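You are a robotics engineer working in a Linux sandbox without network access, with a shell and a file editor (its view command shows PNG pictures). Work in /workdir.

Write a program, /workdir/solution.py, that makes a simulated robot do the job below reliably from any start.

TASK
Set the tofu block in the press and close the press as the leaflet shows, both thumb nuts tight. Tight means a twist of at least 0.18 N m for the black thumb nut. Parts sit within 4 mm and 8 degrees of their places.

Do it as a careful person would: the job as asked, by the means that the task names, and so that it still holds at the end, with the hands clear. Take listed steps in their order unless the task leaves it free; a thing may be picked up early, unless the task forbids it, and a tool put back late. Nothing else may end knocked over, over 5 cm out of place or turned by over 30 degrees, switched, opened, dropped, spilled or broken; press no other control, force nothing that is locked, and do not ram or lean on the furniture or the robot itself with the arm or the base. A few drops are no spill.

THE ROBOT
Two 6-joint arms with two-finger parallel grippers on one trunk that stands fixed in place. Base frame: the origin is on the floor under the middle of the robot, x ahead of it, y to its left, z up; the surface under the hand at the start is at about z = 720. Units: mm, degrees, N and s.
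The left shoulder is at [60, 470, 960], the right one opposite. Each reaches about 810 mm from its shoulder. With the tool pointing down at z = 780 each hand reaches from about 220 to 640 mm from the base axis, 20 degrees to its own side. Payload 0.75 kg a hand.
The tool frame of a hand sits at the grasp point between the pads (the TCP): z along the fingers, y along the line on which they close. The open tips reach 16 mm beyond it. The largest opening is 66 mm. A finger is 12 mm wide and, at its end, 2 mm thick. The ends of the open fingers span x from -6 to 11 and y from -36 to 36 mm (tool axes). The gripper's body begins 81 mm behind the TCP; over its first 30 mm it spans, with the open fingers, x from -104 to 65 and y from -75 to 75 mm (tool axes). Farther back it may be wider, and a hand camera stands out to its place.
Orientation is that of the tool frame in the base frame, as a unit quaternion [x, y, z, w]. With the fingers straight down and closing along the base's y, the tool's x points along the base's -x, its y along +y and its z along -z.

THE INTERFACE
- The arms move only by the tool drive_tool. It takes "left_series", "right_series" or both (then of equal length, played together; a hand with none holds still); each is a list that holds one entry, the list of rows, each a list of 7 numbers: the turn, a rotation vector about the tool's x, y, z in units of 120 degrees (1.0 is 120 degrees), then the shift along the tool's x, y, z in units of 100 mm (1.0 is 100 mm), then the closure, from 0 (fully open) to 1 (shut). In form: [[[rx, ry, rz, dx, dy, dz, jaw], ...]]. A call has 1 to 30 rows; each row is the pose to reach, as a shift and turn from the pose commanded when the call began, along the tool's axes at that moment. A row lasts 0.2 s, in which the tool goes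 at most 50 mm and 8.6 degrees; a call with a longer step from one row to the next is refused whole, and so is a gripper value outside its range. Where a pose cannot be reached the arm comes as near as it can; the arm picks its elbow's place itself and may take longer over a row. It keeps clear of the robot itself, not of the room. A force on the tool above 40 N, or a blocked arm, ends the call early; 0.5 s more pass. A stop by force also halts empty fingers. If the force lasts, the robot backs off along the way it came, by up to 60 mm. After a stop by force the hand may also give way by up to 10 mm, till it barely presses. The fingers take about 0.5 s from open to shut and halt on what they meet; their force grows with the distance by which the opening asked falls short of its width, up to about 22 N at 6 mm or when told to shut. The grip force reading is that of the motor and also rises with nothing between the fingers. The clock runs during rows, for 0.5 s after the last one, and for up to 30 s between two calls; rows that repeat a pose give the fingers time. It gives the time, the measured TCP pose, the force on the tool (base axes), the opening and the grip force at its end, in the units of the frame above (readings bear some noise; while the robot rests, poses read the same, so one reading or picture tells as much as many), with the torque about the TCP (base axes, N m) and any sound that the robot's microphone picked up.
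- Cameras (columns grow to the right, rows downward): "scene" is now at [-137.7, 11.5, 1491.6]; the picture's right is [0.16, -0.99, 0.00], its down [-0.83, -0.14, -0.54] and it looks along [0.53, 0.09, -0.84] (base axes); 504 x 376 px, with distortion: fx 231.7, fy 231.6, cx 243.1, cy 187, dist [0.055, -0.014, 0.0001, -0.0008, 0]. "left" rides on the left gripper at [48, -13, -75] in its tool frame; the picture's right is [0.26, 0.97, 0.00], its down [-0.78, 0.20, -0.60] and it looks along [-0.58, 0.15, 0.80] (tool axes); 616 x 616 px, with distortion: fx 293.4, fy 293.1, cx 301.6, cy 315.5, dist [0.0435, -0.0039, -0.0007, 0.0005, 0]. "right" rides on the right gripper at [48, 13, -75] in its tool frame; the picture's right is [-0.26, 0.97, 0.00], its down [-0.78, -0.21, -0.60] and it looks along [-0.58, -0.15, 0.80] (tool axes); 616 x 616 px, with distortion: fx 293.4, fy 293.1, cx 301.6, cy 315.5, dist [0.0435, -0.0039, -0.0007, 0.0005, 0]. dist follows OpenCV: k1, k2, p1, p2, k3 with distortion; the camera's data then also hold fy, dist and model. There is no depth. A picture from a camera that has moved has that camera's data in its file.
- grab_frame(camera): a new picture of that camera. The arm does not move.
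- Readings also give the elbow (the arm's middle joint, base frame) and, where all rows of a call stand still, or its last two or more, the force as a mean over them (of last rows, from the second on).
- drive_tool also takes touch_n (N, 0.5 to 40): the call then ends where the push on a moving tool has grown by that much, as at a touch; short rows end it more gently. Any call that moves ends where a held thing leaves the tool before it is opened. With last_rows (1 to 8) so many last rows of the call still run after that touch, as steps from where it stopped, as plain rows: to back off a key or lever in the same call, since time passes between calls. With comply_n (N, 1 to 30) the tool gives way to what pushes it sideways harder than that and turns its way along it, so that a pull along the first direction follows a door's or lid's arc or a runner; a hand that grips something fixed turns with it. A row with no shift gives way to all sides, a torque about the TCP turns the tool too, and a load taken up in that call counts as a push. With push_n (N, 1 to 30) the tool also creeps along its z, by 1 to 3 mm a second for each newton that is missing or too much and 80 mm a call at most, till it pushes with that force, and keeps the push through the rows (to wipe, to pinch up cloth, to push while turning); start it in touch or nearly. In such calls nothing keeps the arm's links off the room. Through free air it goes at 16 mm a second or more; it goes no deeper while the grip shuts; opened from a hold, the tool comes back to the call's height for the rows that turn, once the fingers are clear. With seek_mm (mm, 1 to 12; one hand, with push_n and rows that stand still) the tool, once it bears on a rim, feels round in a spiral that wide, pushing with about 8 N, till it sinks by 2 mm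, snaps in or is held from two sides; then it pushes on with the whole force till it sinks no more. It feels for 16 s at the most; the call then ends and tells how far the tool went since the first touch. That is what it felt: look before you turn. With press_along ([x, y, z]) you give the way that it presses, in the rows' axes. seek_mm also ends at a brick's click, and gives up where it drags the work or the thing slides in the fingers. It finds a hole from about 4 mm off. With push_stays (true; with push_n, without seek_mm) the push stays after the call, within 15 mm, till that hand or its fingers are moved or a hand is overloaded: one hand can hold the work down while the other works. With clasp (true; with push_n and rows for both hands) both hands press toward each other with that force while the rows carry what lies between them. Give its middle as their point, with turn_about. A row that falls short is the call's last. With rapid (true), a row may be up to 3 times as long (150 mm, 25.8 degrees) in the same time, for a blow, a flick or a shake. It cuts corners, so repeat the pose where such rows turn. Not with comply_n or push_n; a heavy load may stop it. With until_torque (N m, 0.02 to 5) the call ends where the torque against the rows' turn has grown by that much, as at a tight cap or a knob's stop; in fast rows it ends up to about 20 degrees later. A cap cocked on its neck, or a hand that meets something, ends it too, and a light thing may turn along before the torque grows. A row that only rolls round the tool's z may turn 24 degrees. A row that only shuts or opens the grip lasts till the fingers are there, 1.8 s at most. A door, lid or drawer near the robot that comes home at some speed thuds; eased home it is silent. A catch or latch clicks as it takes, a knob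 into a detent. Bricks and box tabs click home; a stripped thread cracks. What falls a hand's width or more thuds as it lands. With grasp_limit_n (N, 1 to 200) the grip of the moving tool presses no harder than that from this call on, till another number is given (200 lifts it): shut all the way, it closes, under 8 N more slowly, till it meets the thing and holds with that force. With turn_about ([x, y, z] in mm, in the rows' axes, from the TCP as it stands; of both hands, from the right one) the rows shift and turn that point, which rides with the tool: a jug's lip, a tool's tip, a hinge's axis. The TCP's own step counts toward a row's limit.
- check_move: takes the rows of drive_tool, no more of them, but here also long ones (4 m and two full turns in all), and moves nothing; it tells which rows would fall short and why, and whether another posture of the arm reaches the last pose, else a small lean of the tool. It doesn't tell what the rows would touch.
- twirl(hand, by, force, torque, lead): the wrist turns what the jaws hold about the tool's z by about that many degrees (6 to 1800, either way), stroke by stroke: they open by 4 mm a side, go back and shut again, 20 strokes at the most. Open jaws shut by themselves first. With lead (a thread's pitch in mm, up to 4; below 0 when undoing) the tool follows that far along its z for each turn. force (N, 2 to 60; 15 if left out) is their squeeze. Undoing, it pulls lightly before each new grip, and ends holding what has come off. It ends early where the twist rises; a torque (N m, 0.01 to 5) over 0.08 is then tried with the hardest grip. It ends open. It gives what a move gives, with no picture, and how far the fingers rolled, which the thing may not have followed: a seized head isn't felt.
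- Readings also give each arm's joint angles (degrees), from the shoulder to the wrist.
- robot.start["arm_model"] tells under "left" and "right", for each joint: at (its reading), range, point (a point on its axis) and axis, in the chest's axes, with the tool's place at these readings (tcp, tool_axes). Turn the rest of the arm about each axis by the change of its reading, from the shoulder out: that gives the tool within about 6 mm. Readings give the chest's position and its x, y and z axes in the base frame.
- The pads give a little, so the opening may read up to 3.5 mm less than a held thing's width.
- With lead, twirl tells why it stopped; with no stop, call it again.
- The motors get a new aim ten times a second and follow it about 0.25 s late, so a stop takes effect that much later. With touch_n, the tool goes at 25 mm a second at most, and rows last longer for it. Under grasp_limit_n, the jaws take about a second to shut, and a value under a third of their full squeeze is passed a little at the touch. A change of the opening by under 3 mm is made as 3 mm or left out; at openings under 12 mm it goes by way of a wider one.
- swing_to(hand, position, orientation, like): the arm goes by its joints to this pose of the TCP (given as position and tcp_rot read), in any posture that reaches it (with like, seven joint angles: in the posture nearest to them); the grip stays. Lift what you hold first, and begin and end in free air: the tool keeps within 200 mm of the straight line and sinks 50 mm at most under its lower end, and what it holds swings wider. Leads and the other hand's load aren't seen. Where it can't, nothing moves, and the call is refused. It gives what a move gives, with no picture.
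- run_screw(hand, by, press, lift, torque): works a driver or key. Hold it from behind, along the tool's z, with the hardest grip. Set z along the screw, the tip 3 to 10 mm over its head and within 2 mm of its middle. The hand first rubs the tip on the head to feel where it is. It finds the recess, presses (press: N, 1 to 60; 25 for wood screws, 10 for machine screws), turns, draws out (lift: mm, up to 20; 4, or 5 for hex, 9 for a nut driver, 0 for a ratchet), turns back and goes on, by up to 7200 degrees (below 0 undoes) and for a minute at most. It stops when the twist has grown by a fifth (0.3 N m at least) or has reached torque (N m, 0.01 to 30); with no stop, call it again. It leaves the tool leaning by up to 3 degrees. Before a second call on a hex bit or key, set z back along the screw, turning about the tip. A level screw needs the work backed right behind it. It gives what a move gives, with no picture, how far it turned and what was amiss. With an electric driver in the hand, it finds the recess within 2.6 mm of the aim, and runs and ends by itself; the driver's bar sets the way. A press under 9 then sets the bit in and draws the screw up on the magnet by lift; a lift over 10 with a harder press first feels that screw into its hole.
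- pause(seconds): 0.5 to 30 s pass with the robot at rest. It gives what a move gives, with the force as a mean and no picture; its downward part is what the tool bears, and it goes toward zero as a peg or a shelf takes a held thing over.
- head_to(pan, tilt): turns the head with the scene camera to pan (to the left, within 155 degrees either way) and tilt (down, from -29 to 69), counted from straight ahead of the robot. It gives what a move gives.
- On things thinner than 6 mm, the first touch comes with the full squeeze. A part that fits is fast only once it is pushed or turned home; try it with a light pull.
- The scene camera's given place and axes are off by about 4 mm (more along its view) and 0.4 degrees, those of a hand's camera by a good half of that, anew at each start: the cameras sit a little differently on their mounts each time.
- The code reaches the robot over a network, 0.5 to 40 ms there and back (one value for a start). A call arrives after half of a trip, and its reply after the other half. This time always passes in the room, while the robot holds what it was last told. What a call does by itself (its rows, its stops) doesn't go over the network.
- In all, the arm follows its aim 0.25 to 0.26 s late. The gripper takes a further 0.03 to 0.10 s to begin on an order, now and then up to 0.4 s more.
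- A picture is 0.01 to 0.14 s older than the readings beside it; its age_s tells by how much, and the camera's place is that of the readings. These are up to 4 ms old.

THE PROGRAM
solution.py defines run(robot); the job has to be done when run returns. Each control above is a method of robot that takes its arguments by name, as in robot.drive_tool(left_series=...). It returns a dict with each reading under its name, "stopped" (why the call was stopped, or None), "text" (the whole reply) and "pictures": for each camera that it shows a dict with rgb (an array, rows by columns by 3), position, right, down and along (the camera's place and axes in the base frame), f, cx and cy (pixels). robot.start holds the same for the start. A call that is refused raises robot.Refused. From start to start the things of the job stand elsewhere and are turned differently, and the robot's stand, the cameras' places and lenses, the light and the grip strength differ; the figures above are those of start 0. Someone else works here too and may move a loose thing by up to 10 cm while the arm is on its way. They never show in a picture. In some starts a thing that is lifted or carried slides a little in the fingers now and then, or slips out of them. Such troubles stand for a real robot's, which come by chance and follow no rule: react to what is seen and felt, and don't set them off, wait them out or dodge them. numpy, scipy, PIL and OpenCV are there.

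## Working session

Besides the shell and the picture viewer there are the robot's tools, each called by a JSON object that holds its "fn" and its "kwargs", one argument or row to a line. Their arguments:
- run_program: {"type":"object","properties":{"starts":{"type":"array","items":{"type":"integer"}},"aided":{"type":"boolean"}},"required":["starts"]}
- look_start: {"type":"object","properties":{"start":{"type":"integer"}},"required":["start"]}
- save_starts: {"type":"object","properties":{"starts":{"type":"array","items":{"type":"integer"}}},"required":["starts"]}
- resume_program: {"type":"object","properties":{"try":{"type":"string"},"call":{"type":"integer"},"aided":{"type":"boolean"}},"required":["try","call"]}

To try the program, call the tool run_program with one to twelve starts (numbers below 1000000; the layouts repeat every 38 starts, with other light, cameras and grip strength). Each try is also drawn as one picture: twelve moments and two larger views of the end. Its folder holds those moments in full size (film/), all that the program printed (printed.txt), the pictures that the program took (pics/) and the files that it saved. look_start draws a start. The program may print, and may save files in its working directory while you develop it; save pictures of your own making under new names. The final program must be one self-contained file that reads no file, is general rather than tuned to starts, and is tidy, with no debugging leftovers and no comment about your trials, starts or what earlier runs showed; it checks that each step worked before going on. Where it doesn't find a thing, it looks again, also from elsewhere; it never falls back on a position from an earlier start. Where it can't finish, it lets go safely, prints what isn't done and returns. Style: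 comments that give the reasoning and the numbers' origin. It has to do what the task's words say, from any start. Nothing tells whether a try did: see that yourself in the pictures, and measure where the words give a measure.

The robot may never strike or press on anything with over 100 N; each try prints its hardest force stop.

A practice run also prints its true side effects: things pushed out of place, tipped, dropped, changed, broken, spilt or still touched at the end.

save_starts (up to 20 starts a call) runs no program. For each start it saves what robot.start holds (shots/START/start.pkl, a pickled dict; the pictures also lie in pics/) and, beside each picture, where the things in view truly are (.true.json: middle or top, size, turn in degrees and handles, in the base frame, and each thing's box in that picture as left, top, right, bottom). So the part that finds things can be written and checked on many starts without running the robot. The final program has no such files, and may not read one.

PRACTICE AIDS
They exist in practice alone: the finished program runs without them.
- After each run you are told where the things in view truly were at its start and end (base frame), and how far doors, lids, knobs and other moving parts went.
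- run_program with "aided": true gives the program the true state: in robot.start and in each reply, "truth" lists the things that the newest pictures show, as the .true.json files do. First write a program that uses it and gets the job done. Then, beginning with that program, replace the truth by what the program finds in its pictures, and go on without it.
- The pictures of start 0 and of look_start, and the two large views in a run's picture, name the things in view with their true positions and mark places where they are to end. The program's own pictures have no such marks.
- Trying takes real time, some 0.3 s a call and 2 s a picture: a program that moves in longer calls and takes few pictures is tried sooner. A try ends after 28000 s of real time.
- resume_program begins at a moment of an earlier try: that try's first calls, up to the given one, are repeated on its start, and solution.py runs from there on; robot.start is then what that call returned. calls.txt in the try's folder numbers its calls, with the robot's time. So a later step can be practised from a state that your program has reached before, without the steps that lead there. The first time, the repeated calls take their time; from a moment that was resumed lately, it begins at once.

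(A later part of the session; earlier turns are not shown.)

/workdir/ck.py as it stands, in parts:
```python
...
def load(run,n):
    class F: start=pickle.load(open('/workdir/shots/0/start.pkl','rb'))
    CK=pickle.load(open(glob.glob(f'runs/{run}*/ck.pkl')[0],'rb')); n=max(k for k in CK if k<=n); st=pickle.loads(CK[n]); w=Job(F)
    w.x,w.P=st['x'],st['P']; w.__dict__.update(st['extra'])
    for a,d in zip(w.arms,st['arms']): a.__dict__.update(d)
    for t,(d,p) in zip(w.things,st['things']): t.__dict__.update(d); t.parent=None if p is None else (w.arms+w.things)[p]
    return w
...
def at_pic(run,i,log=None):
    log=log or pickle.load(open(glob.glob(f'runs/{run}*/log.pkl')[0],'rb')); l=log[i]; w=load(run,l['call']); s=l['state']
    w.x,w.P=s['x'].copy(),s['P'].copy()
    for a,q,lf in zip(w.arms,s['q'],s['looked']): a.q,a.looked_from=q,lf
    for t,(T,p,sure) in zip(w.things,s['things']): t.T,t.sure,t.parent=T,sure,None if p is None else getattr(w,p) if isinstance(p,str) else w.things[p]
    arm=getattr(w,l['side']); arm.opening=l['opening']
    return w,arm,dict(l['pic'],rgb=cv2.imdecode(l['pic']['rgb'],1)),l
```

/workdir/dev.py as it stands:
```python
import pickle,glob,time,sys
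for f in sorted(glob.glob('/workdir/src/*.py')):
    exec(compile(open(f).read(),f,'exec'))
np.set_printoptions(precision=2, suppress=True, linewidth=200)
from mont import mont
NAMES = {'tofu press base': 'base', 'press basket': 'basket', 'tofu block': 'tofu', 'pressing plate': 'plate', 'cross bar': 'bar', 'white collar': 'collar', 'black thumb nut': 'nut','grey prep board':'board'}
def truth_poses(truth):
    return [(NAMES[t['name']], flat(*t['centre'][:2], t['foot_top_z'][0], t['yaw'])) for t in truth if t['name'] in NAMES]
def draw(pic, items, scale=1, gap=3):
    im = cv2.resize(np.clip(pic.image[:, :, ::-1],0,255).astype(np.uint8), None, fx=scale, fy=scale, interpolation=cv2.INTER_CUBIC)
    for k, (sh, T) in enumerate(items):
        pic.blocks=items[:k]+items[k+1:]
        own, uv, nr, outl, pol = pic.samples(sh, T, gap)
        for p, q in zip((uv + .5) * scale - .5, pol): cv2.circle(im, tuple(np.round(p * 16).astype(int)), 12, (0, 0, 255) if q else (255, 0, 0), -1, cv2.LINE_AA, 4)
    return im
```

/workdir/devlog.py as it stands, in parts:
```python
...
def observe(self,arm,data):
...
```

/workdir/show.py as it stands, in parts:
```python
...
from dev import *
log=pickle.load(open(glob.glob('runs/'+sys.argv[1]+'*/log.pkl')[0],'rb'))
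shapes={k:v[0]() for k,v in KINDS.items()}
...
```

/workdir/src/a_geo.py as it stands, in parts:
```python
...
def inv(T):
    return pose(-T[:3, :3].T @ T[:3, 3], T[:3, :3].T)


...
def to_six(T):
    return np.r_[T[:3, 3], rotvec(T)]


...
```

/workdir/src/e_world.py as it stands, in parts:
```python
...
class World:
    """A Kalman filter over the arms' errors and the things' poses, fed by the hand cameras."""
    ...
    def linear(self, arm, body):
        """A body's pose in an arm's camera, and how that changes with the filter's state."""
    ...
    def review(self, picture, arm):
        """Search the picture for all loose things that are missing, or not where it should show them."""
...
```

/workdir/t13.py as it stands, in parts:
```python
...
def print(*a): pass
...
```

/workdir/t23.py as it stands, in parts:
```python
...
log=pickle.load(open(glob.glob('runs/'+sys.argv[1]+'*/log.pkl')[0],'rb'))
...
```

View /workdir/v/a.png

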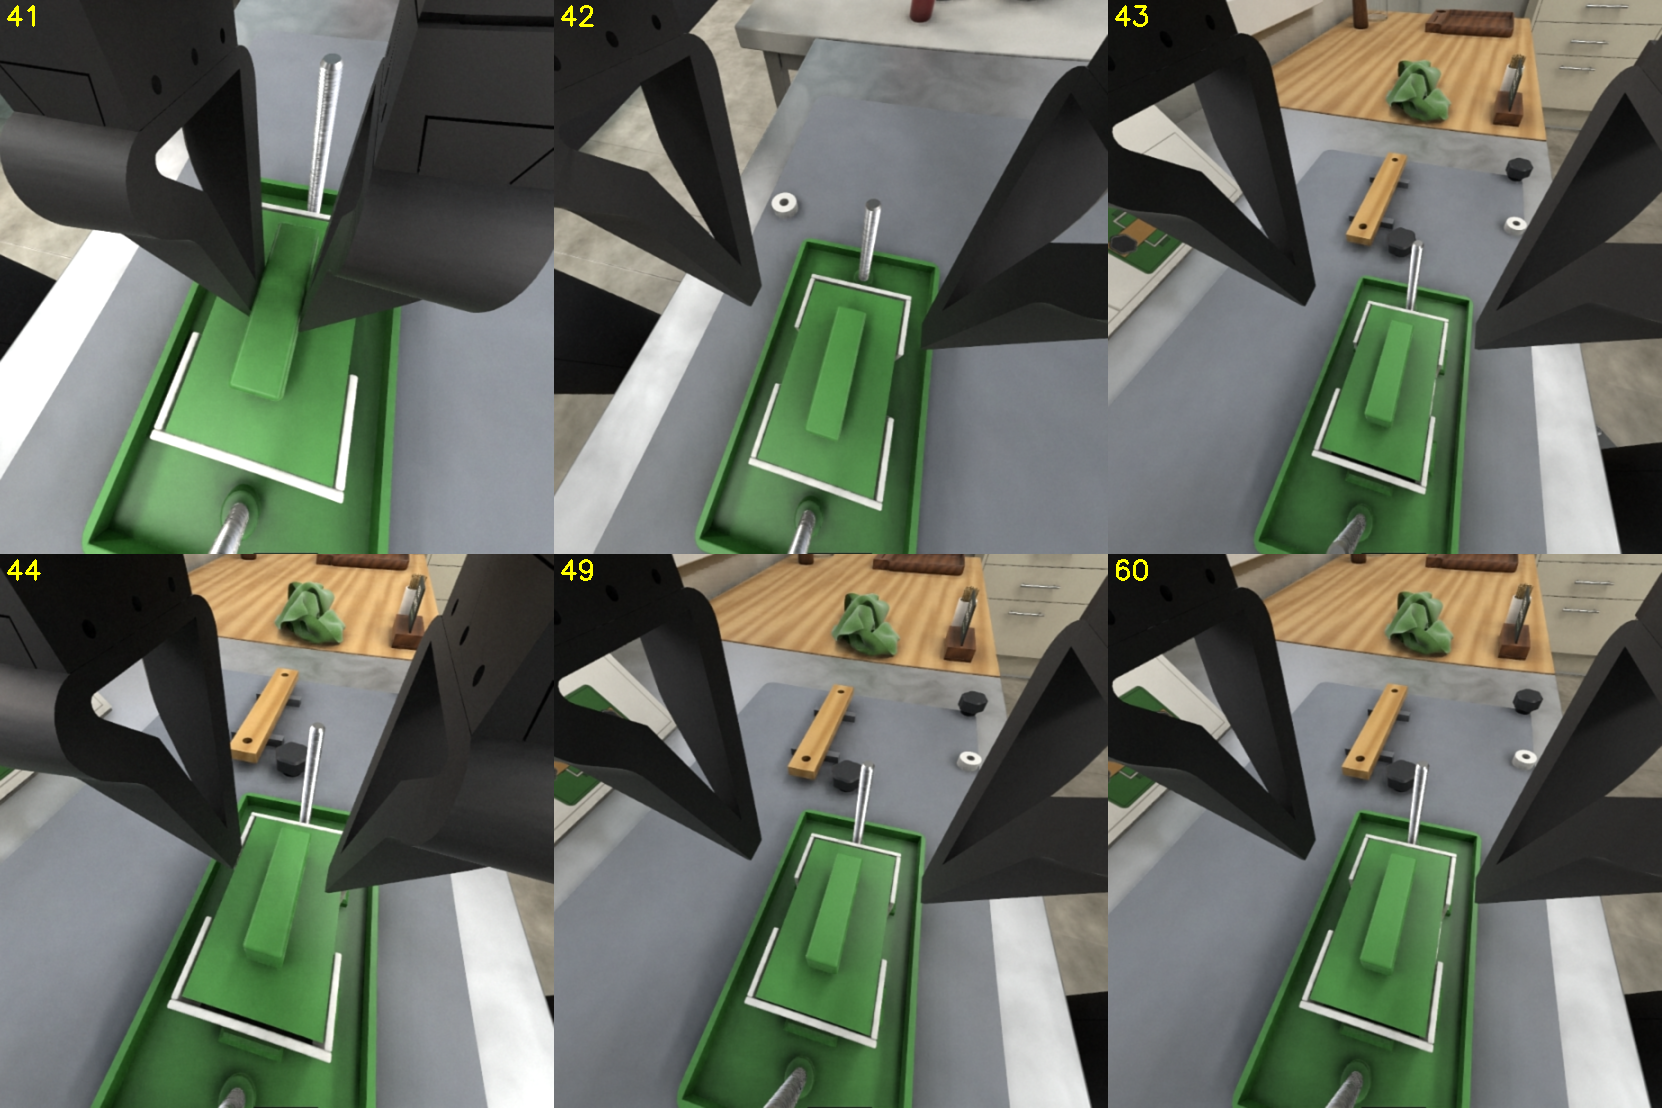

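```bash
cd /workdir; cat t25.py; python3 show.py 031_start5 3 2.2 "[42,43,44,49,60,73]" 1 170,280,420,600
```

```text
"""t25.py RUN idx : replay observe on logged pictures with the present code; show overlay"""
from ck import *
run=sys.argv[1]; log=pickle.load(open(glob.glob(f'runs/{run}*/log.pkl')[0],'rb')); ims=[]
for i in eval(sys.argv[2]):
    w,arm,data,l=at_pic(run,i,log); load=w.load(arm)
    w.tofu.shape = tofu_shape(min(56, arm.opening + 1) if load is w.tofu else 56)
    t0=time.process_time(); pic=w.observe(arm,data); C=inv(w.camera(arm))
    old=l['poses']
    print(i,'%.2fs'%(time.process_time()-t0),' '.join('%s%.2f%s(%.1f)'%(t.kind[:4],t.matched,'' if t.seen else '!',np.linalg.norm((C@w.where(t))[:3,3]-o[1][:3,3])) for t,o in zip(w.known(),old) if t.matched))
    im=cv2.rotate(draw(pic,[(t.shape,C@w.where(t)) for t in w.known() if t is not w.board]+[(pic.fingers,C@w.tool(arm))],1,5),cv2.ROTATE_180)
    cv2.putText(im,str(i),(5,25),0,0.9,(0,255,255),2); ims.append(im)
mont(ims[:6],'v/a.png',3,1)
```

View /workdir/v/a.png

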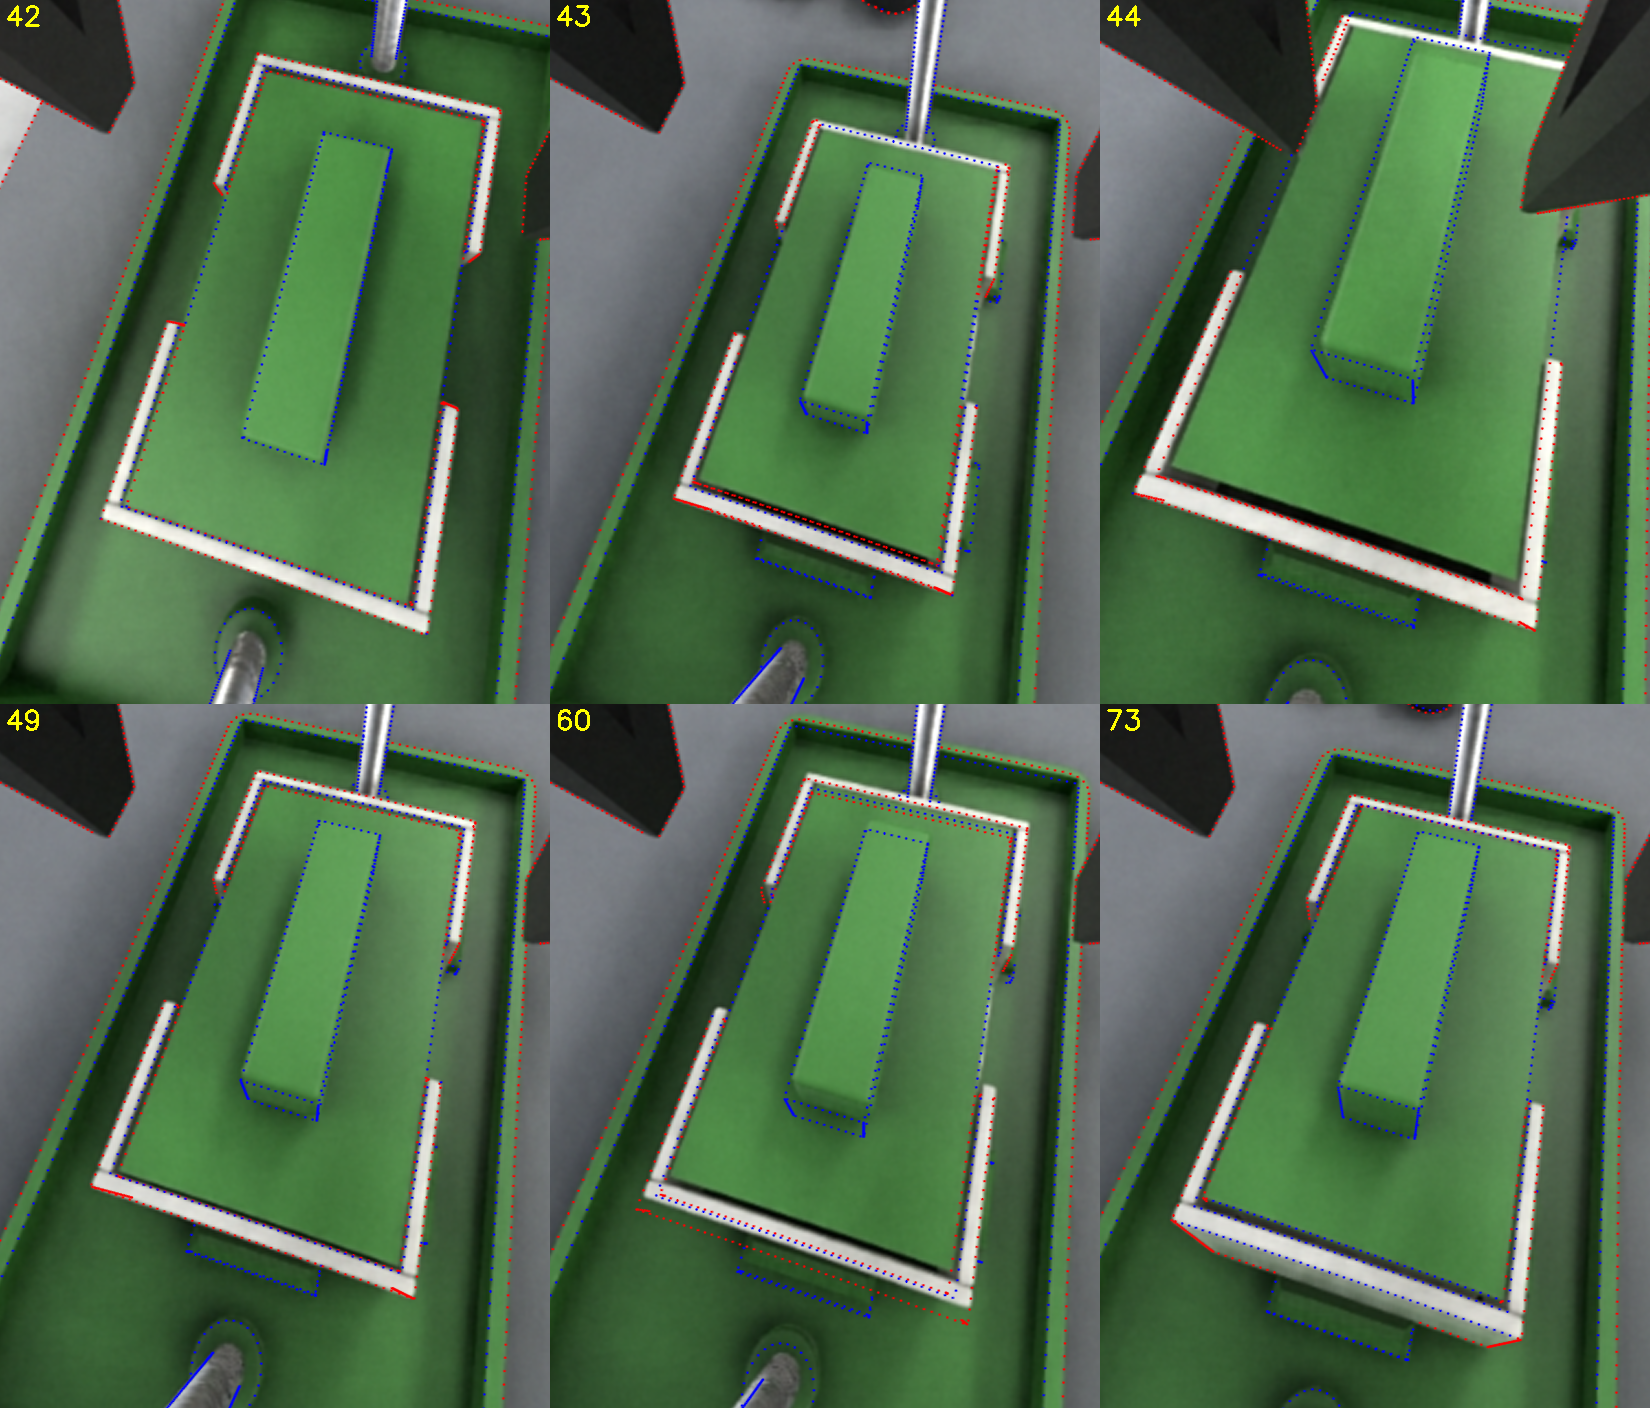

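```bash
cd /workdir; export OMP_NUM_THREADS=1; cat ck.py; cat > t33.py <<'E'
"""t33.py RUN idx: replay one observe verbosely"""
from ck import *
run=sys.argv[1]; log=pickle.load(open(glob.glob(f'runs/{run}*/log.pkl')[0],'rb'))
_m=World.measure
def measure(self,picture,arm,body,shape,start=None,least=0.62):
    e,rate=self.linear(arm,body); sp=np.sqrt(np.diag(rate@self.P@rate.T)); r=_m(self,picture,arm,body,shape,start,least)
    if body.matched: print('   ',body.kind,'least %.2f matched %.2f'%(least,body.matched),r,'sd',sp.round(1),'moved',to_six(inv(e)@self.linear(arm,body)[0]).round(1))
    return r
World.measure=measure
for i in eval(sys.argv[2]):
    w,arm,data,l=at_pic(run,i,log); print(i); pic=w.observe(arm,data)
    if len(sys.argv)>3: print(' review'); w.review(pic,arm)
E
python3 t33.py 031_start5 "[60,42,49]" r
```

```text
from dev import *
def load(run,n):
    class F: start=pickle.load(open('/workdir/shots/0/start.pkl','rb'))
    CK=pickle.load(open(glob.glob(f'runs/{run}*/ck.pkl')[0],'rb')); n=max(k for k in CK if k<=n); st=pickle.loads(CK[n]); w=Job(F)
    w.x,w.P=st['x'],st['P']; w.__dict__.update(st['extra'])
    for a,d in zip(w.arms,st['arms']): a.__dict__.update(d)
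    for t,(d,p) in zip(w.things,st['things']): t.__dict__.update(d); t.parent=None if p is None else (w.arms+w.things)[p]
    return w
def state(w):
    for t in w.things: print(t.kind,None if t.T is None else to_six(w.where(t)).round(1),'board',None if t.T is None else apply(inv(w.where(w.board)),w.where(t)[:3,3]).round(),t.sure,t.post)
def at_pic(run,i,log=None):
    log=log or pickle.load(open(glob.glob(f'runs/{run}*/log.pkl')[0],'rb')); l=log[i]; w=load(run,l['call']); s=l['state']
    w.x,w.P=s['x'].copy(),s['P'].copy()
    for a,q,lf in zip(w.arms,s['q'],s['looked']): a.q,a.looked_from=q,lf
    for t,(T,p,sure) in zip(w.things,s['things']): t.T,t.sure,t.parent=T,sure,None if p is None else getattr(w,p) if isinstance(p,str) else w.things[p]
    arm=getattr(w,l['side']); arm.opening=l['opening']
    return w,arm,dict(l['pic'],rgb=cv2.imdecode(l['pic']['rgb'],1)),l
60
    base least 0.85 matched 0.92 True sd [1.4 1.4 1.5 0.2 0.2 0.2] moved [ 2.6  0.3 -0.   0.1 -0.3  0.1]
    board least 0.85 matched 0.71 False sd [0.4 0.2 0.2 0.1 0.1 0.1] moved [0. 0. 0. 0. 0. 0.]
    bar least 0.85 matched 0.79 False sd [0.4 0.4 0.3 0.1 0.1 0.1] moved [ 0.  0.  0. -0. -0.  0.]
    plate least 0.85 matched 0.61 False sd [1.2 1.2 0.6 0.5 0.5 1.2] moved [0. 0. 0. 0. 0. 0.]
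    tofu least 0.85 matched 0.66 False sd [1.  1.  0.7 0.7 0.7 0.7] moved [0. 0. 0. 0. 0. 0.]
    basket least 0.85 matched 0.51 False sd [0.3 0.3 0.2 0.4 0.2 0.1] moved [0. 0. 0. 0. 0. 0.]
    nut least 0.85 matched 0.84 False sd [0.6 0.6 0.6 0.2 0.2 0.7] moved [ 0.  0.  0.  0.  0. -0.]
    nut least 0.85 matched 0.16 False sd [0.3 0.4 0.3 0.1 0.2 0.4] moved [ 0.  0.  0.  0. -0. -0.]
    collar least 0.85 matched 0.88 True sd [0.5 0.6 0.5 0.2 0.2 3.4] moved [-0.3 -1.2  1.4 -0.2  0.2 -0.1]
    board least 0.62 matched 0.81 True sd [0.4 0.2 0.2 0.1 0.1 0.1] moved [ 0.7  0.3  0.3  0.1 -0.1 -0.1]
    bar least 0.62 matched 0.88 True sd [0.4 0.3 0.2 0.1 0.  0.1] moved [-0.7  0.2  0.  -0.  -0.  -0. ]
    plate least 0.72 matched 0.69 False sd [1.2 1.2 0.6 0.5 0.5 1.2] moved [0. 0. 0. 0. 0. 0.]
    tofu least 0.62 matched 0.66 True sd [1.  1.  0.7 0.7 0.7 0.7] moved [-0.8  2.1 -0.6 -0.5 -0.2 -0.1]
    basket least 0.62 matched 0.44 False sd [0.2 0.3 0.2 0.4 0.2 0.1] moved [0. 0. 0. 0. 0. 0.]
    nut least 0.62 matched 0.88 True sd [0.4 0.6 0.3 0.2 0.2 0.7] moved [-0.1 -0.4  0.2 -0.   0.   0. ]
    nut least 0.62 matched 0.64 True sd [0.2 0.3 0.2 0.1 0.1 0.4] moved [-0.2 -0.5 -0.  -0.  -0.  -0. ]
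 review
    plate least 0.72 matched 0.90 True sd [5. 5. 3. 4. 4. 6.] moved [-1.9  0.8  4.   0.4 -1.4  0.1]
42
    base least 0.85 matched 0.97 True sd [1.3 1.4 1.5 0.2 0.2 0.2] moved [-0.  -0.2  0.4 -0.   0.  -0. ]
    board least 0.85 matched 0.53 False sd [0.5 0.2 0.2 0.1 0.1 0.1] moved [ 0.  0.  0. -0. -0. -0.]
    plate least 0.85 matched 0.70 False sd [1.2 1.2 0.6 0.5 0.5 1.2] moved [0. 0. 0. 0. 0. 0.]
    tofu least 0.85 matched 0.18 False sd [0.6 0.6 0.5 0.4 0.4 0.4] moved [0. 0. 0. 0. 0. 0.]
    basket least 0.85 matched 0.93 True sd [0.2 0.2 0.2 0.3 0.2 0.1] moved [-0.  -0.  -0.  -0.1 -0.   0. ]
    collar least 0.85 matched 0.87 True sd [0.4 0.5 0.2 0.2 0.2 2.1] moved [ 0.1 -0.2 -0.  -0.  -0.   0. ]
    board least 0.62 matched 0.53 False sd [0.4 0.2 0.2 0.1 0.1 0.1] moved [ 0.  0.  0. -0. -0. -0.]
    plate least 0.72 matched 0.69 False sd [1.2 1.2 0.6 0.5 0.5 1.2] moved [0. 0. 0. 0. 0. 0.]
    tofu least 0.62 matched 0.18 False sd [0.6 0.6 0.4 0.4 0.4 0.4] moved [0. 0. 0. 0. 0. 0.]
 review
    plate least 0.72 matched 0.89 True sd [5. 5. 3. 4. 4. 6.] moved [ 0.4  0.2  3.3 -0.1  0.9 -0.2]
49
    base least 0.85 matched 0.91 True sd [1.4 1.4 1.5 0.2 0.2 0.2] moved [-0.4  0.2  0.3  0.   0.1  0. ]
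    board least 0.85 matched 0.93 True sd [0.3 0.2 0.2 0.1 0.1 0.1] moved [-0.1 -0.1 -0.1  0.   0.  -0. ]
    bar least 0.85 matched 0.96 True sd [0.4 0.3 0.2 0.1 0.  0.1] moved [ 0.  0. -0. -0. -0.  0.]
    plate least 0.85 matched 0.67 False sd [1.2 1.2 0.6 0.5 0.5 1.2] moved [0. 0. 0. 0. 0. 0.]
    tofu least 0.85 matched 0.26 False sd [0.7 0.7 0.5 0.5 0.5 0.5] moved [0. 0. 0. 0. 0. 0.]
    basket least 0.85 matched 0.92 True sd [0.2 0.2 0.2 0.3 0.1 0.1] moved [ 0.   0.1  0.1  0.1 -0.1 -0.1]
    nut least 0.85 matched 0.91 True sd [0.4 0.6 0.3 0.2 0.2 0.7] moved [-0.  -0.1  0.   0.   0.   0. ]
    nut least 0.85 matched 0.82 False sd [0.2 0.3 0.2 0.1 0.2 0.4] moved [ 0.  0.  0. -0. -0. -0.]
    collar least 0.85 matched 0.96 True sd [0.4 0.5 0.2 0.2 0.2 3.5] moved [ 0.  0. -0.  0.  0. -0.]
    plate least 0.72 matched 0.68 False sd [1.2 1.2 0.6 0.5 0.5 1.2] moved [0. 0. 0. 0. 0. 0.]
    tofu least 0.62 matched 0.28 False sd [0.7 0.7 0.5 0.5 0.5 0.5] moved [0. 0. 0. 0. 0. 0.]
    nut least 0.62 matched 0.82 True sd [0.2 0.3 0.2 0.1 0.2 0.4] moved [ 0.1 -0.   0.  -0.   0.   0. ]
 review
    plate least 0.72 matched 0.83 True sd [5. 5. 3. 4. 4. 6.] moved [ 0.1 -0.4  3.5 -0.6 -0.8 -0. ]
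```

```bash
cd /workdir; cat t28.py; python3 show.py 031_start5 4 2.4 "[99,102,103,106]" 0 200,230,370,400; cp v/a.png v/b.png; python3 show.py 031_start5 4 2.4 "[99,102,103,106]" 1 200,230,370,400; python3 -c "
import cv2,numpy as np
cv2.imwrite('v/a.png',np.r_[cv2.imread('v/b.png'),cv2.imread('v/a.png')])"
```

```text
"""t28.py RUNS(comma) upto [verbose] [patch file]: sequential replay of the filter on a log; errors of held things against truth"""
from ck import *
if len(sys.argv)>4: exec(open(sys.argv[4]).read())
verbose=len(sys.argv)>3 and int(sys.argv[3])
class Fake:
    def grab_frame(s,camera): return {'pictures':{camera:s.data}}
for run in sys.argv[1].split(','):
    log=pickle.load(open(glob.glob(f'runs/{run}')[0]+'/log.pkl','rb')); w,arm,data,l=at_pic(run,0,log); w.robot=Fake(); errs=[]; right=False; miss=0; t0=time.process_time()
    for i,l in enumerate(log[:int(sys.argv[2])]):
        s=l['state']; arm=getattr(w,l['side']); arm.opening=l['opening']
        for a,q in zip(w.arms,s['q']): a.q=q
        if arm is w.right and not right:
            right=True; k=np.arange(len(w.x))[arm.slot][SEAT]; w.x[k]=s['x'][k]; w.P[np.ix_(k,k)]=s['P'][np.ix_(k,k)]
        stop=False
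        for n,(t,(T,p,sure)) in enumerate(zip(w.things,s['things'])):
            p=None if p is None else getattr(w,p) if isinstance(p,str) else w.things[p]
            moved=i and T is not None and log[i-1]['state']['things'][n][0] is not None and not sure and log[i-1]['state']['things'][n][2]
            if T is not None and (p is not t.parent or moved):
                if t.kind=='nut' and p is w.base: stop=True
                t.T,t.parent,t.sure=T,p,sure; w.x[t.slot]=0; w.P[t.slot]=0; w.P[:,t.slot]=0; w.P[t.slot,t.slot]=s['P'][t.slot,t.slot]
                if p is w.base and sure: t.post=0
        if stop: break
        held=w.load(arm)
        if held and i and abs(l['q']-log[i-1]['q']).max()<8 and w.over_base(held): w.jostle()
        w.robot.data=dict(l['pic'],rgb=cv2.imdecode(l['pic']['rgb'],1)); w.look(arm)
        line='%d %s '%(i,arm.side[0])+' '.join('%s%.2f%s'%(t.kind[:4],t.matched,'' if t.seen else '!') for t in w.known() if t.matched)
        miss+=sum(1 for t in w.known() if t.matched and not t.seen and t is not w.board)
        tp=truth_poses(l['truth'] or []); B=[P for k,P in tp if k=='base']
        if B: trueB=B[0]
        if held and held is not w.base and w.over_base(held):
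            H=[P for k,P in tp if k==held.kind]; E=inv(w.where(w.base))@w.where(held); B=trueB
            if abs(wrap(yaw_of(B)-yaw_of(w.where(w.base))))>90: B=B@flat(0,0,0,180)
            if H:
                F=min((inv(B)@P for P in H),key=lambda F:np.linalg.norm(F[:3,3]-E[:3,3])); e=(E-F)[:3,3]
                e[2]=apply(E,level(rectangle(*held.shape.high[:2]*(1 if held.period>60 else .7)),0))[:,2].min()-F[2,3]
                errs.append(e); line+=' | %s %s'%(held.kind,e.round(1))
        if verbose: print(line)
    errs=np.array(errs); print(run,'n',i,len(errs),'mean',errs.mean(0).round(1),'sd',errs.std(0).round(2),'max',np.abs(errs).max(0).round(1),'misses',miss,'cpu %.0f'%(time.process_time()-t0),flush=True)
```

View /workdir/v/a.png

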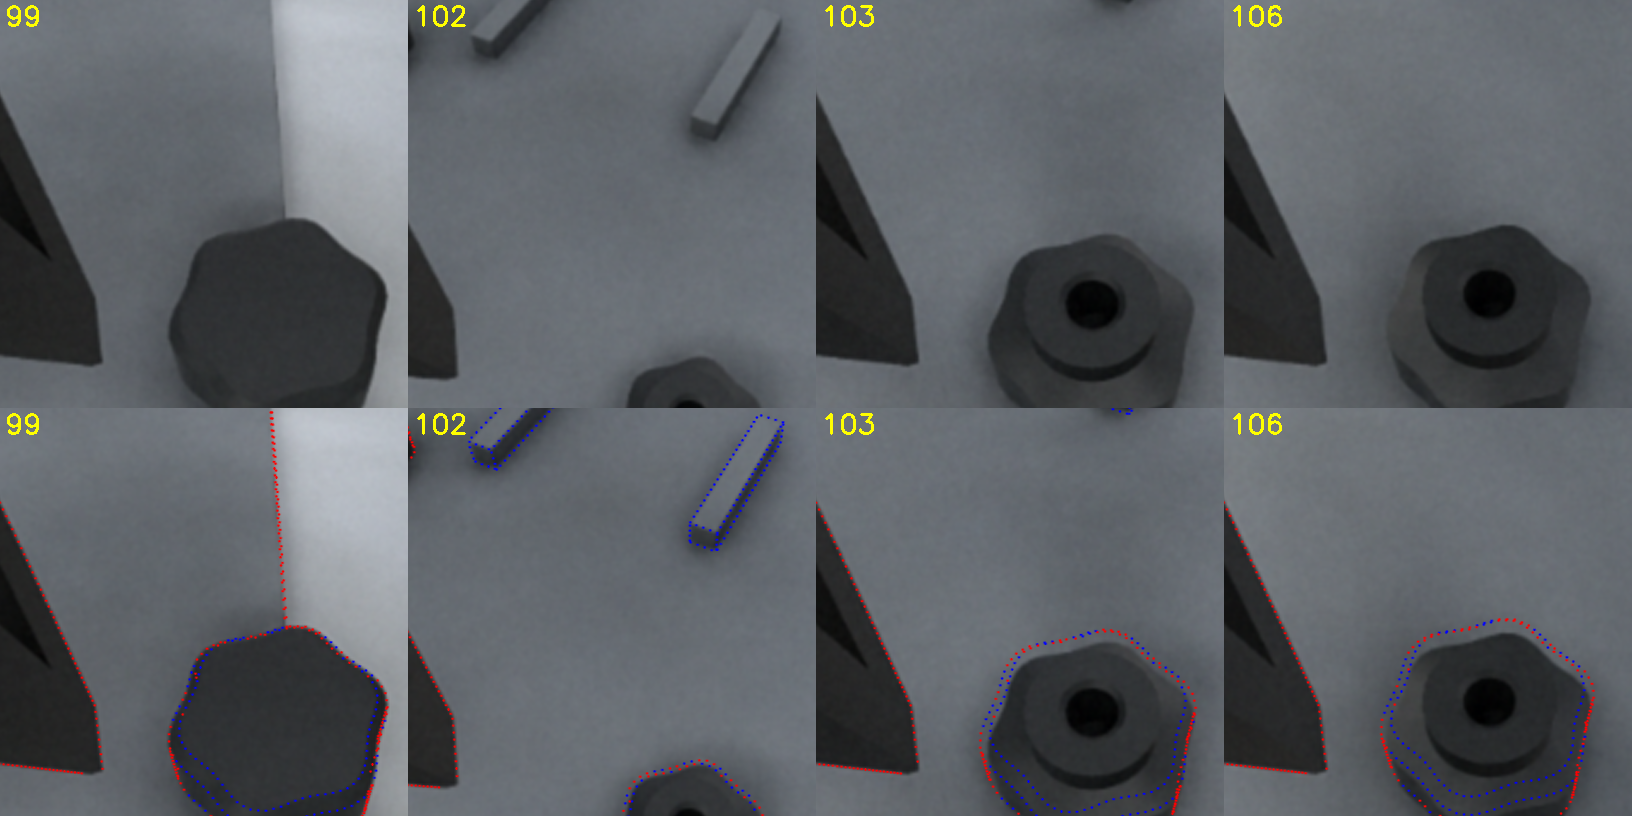

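```bash
cd /workdir; for d in runs/02[4-8]_* runs/031_*; do [ -f $d/out.txt ] || continue; grep -B4 "STOPPED.*left the tool" $d/out.txt | awk -v d=$d '/STOPPED/{n=$1; gsub(/[][]/,"",n); print d, n, $6,$7, p} /== (inst|asid|base)/{k=$0} /held/&&/pic/{p=$0; sub(/.*rel/,"rel",p)} /gripped/{p="gripped "$2}' | while read d n a b rest; do k=$(awk -v n=$n '/^-- call/{c=$3} /^== (inst|asid|base)/{if(c<n)k=$2" "$3} END{print k}' $d/out.txt); echo "$d $n row $b $k | $rest | $(awk -v n=$n '$1==n-1||$1==n-2||$1==n{printf "%s rows %s %s%s%s open %s; ", $1,$7,$8,$9,$10,$20}' $d/trace.txt)"; done; done | cut -c1-330; echo; for d in runs/02[678]_* runs/031_*; do echo -n "$(basename $d):$(grep -c gripped $d/out.txt)/$(grep -c 'STOPPED.*left the tool' $d/out.txt) "; done
```

```text
runs/024_start0 93 row 6 install nut | rel [270.8 122.9  29.  -37.4   1.8] true [269.9 124.7  30.  -37. ] | 
runs/025_start15 508 row 1  |  | 506 rows 1 [432.6,34.5,845.6] open 22.1; 508 rows 1 [430.5,33.9,845.0] open 0.0; 
runs/026_start26 90 row 20 base left | gripped 9.2 | 88 rows 4 [530.4,28.1,748.6] open 25.9; 89 rows 2 [531.9,28.3,748.7] open 9.2; 90 rows 20 [426.4,74.2,761.0] open 0.0; 
runs/026_start26 109 row 7 base left | gripped 5.9 | 107 rows 2 [432.8,69.1,755.2] open 25.9; 108 rows 2 [432.7,68.9,755.3] open 5.9; 109 rows 18 [402.7,85.5,761.5] open 0.0; 
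runs/026_start26 166 row 4 install tofu | gripped 5.9 | 164 rows 2 [386.6,306.5,759.1] open 65.9; 165 rows 2 [387.7,307.5,758.9] open 65.9; 166 rows 8 [387.6,307.4,758.5] open 52.5; 
runs/028_start0 136 row 7 install plate | rel [ 68.  139.9  29.9 -28.    0.3] true [ 68. 140.  30. -28.] | 134 rows 5 [301.2,102.8,784.0] open 15.0; 136 rows 17 [318.0,98.5,886.8] open 0.0; 
runs/028_start0 489 row 4 install nut | rel [ 68.  139.9  29.9 -28.    0.3] true [ 68. 140.  30. -28.] | 487 rows 6 [442.1,96.8,849.3] open 27.2; 488 rows 7 [444.5,96.2,852.9] open 9.0; 489 rows 8 [443.1,95.7,853.7] open 0.0; 
runs/028_start26 78 row 5 base left | gripped 8.1 | 76 rows 5 [529.7,28.9,751.4] open 25.5; 77 rows 2 [530.6,29.2,751.4] open 8.1; 78 rows 20 [513.6,39.9,758.2] open 5.2; 
runs/028_start5 90 row 6 install tofu | rel [255.   54.8  25.7  -3.    2.3] true [254.  54.  28.  -3.] | 88 rows 5 [401.7,287.0,787.6] open 45.4; 90 rows 18 [409.4,245.9,890.1] open 43.3; 
runs/028_start5 127 row 5 install plate | gripped 15.0 | 125 rows 8 [619.4,204.3,756.9] open 36.0; 126 rows 2 [620.6,203.2,757.1] open 15.0; 127 rows 5 [622.4,203.2,791.4] open 0.0; 
runs/028_start5 145 row 8 install plate | rel [ 163.5 -165.8   29.7   20.5    0.4] true [ 163. -166.   31.   21.] | 143 rows 5 [621.3,202.5,787.7] open 15.0; 145 rows 18 [575.2,158.8,886.3] open 0.0; 
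runs/028_start7 135 row 5 install bar | gripped 28.8 | 133 rows 7 [434.3,-196.5,752.0] open 49.7; 134 rows 2 [434.8,-196.9,751.8] open 28.8; 135 rows 5 [434.5,-197.0,780.0] open 0.0; 
runs/031_start1 72 row 7 install basket | rel [201.7 -55.   30.2  33.6   0.8] true [203. -53.  30.  34.] | 70 rows 5 [452.8,212.4,801.1] open 2.0; 72 rows 18 [436.3,168.2,899.3] open 0.0; 
runs/031_start10 90 row 5 install basket | gripped 2.1 | 88 rows 8 [570.6,211.1,771.7] open 22.1; 89 rows 2 [570.5,211.1,771.2] open 2.1; 90 rows 5 [571.3,210.5,803.3] open 0.0; 
runs/031_start10 111 row 8 install basket | rel [ 214.4 -103.8   32.   -12.3    0.7] true [ 214. -103.   32.  -12.] | 109 rows 5 [586.5,271.6,806.0] open 2.1; 111 rows 20 [573.0,248.6,903.5] open 0.0; 
runs/031_start5 167 row 5 install plate | gripped 15.0 | 165 rows 8 [456.2,40.7,806.6] open 36.0; 166 rows 2 [456.0,40.6,806.2] open 15.0; 167 rows 5 [455.6,40.7,836.1] open 0.0; 
runs/031_start5 317 row 7 install nut | rel [-351.4  107.8   28.8  -79.     2.1] true [-351.1  110.1   29.   -79. ] | 315 rows 5 [352.3,-312.9,783.1] open 30.5; 317 rows 17 [393.9,-200.7,826.8] open 0.0; 
runs/031_start8 159 row 4 install bar | rel [-240.5  -94.2   38.5    0.7    1. ] true [-241.  -92.   40.    0.] | 157 rows 5 [538.5,-224.0,780.3] open 28.9; 159 rows 16 [532.6,-206.4,842.2] open 0.0; 

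026_start11:0/0 026_start13:21/0 026_start26:15/3 026_start3:14/0 027_start0:/ 028_start0:11/2 028_start11:9/0 028_start13:11/0 028_start15:10/0 028_start26:14/1 028_start3:12/0 028_start5:12/3 028_start7:12/1 031_start1:3/1 031_start10:15/2 031_start11:11/0 031_start23:11/0 031_start37:13/0 031_start4:12/0 031_start5:14/2 031_start8:57/1 awk: fatal: cannot open file `runs/024_start0/trace.txt' for reading: No such file or directory
grep: runs/027_start0/out.txt: No such file or directory
grep: runs/027_start0/out.txt: No such file or directory
```

```bash
cd /workdir; awk '/^-- call 62 /,/^-- call 128 /' runs/031_start1/out.txt | cut -c1-190 | head -30;  python3 show.py 031_start1 3 0.9 "[21,22,23,24,25,26]" 0
```

```text
-- call 62 t 129.7
== install basket left 2 [-34.  32.  43. 180.  -0.   0.]
  pic20 [64] l z859 base1.00 boar0.96 bask0.94
  pic21 [67] l z801 boar1.00 bask0.97
   sink [ 1.01 -0.73] 0.8
   gripped 2.0 29.3
  pic22 [71] l z801 bask0.98 | held [-32.7  31.6  41.6 179.9  -0.2  -0.6] rel [201.7 -55.   30.2  33.6   0.8] true [203. -53.  30.  34.]
   [72] drive_tool STOPPED: stopped in row 7 (left hand): the held thing left the tool; the commanded pose is now the measured one
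== SETBACK the left arm was stopped in row 7 (left hand): the held thing left the tool; the commanded pose is now the measured one
  pic23 [77] l z957 base0.78 boar0.93 bar1.00 bask0.21!
-- call 81 t 161.8
== search basket
  pic24 [86] l z913 base0.81 boar1.00 bask0.46!
  pic25 [91] l z915 base0.77 boar1.00 tofu1.00 bask0.54!
  pic26 [97] l z914 base0.69 boar0.43! bar0.95 plat0.97 tofu0.98 bask0.51! nut0.75 nut0.92 coll1.00
  pic27 [101] r z916 boar0.88 bar0.93 plat0.97 nut0.74 nut0.87 coll0.80
  pic28 [103] r z915 boar0.95 bar0.91
  pic29 [105] r z913 base0.98 boar0.96 bar0.95
  pic30 [107] r z914 base0.68 boar0.74 bar0.99 plat0.96 nut0.93 nut0.88 coll0.74
  pic31 [109] r z914 base0.86 boar0.87 bar1.00 plat0.97 coll0.80
  pic32 [111] r z913 base0.96 boar0.97 bar0.78
  pic33 [114] l z914 base0.82 boar1.00 bar0.72 coll0.95
  pic34 [116] l z915 base0.88 boar0.79 bar0.98 plat0.99 tofu1.00 nut0.99 coll0.91
  pic35 [118] l z911 base0.81 boar0.88 tofu0.98
  pic36 [120] l z915 base0.85 boar1.00
  pic37 [122] l z915 boar0.97
  pic38 [124] l z915 boar0.98 tofu1.00
== SETBACK the basket is nowhere to be seen
-- call 128 t 282.5
```

View /workdir/v/a.png

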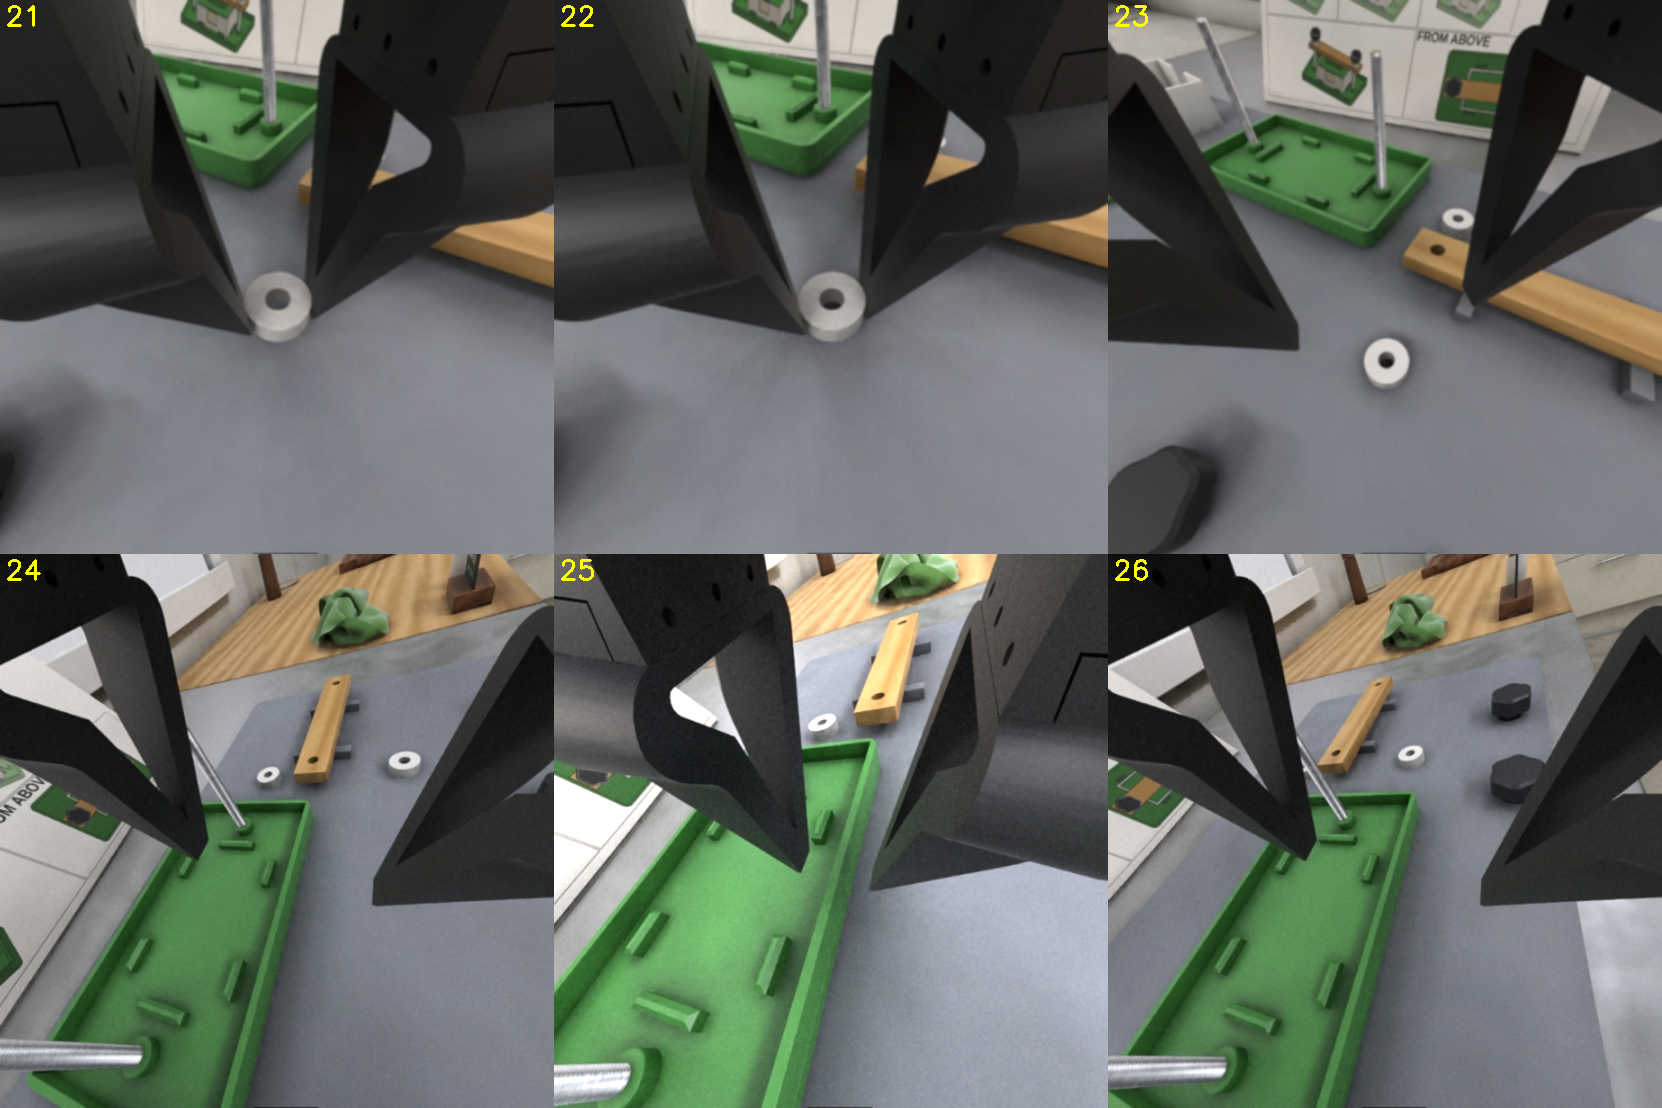

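```bash
cd /workdir; sed -i "s#glob.glob('runs/'+sys.argv\[1\]+'\*/log.pkl')\[0\]#sorted(glob.glob('runs/'+sys.argv[1]+'*/log.pkl'))[0]#" show.py; sed -i "s#glob.glob(f'runs/{run}\*/\([a-z]*\).pkl')\[0\]#sorted(glob.glob(f'runs/{run}*/\1.pkl'))[0]#g" ck.py t25.py t33.py; python3 show.py 031_start1 3 0.8 "[22,23,24,25,33,35]" 0
```

```text
(no output)
```

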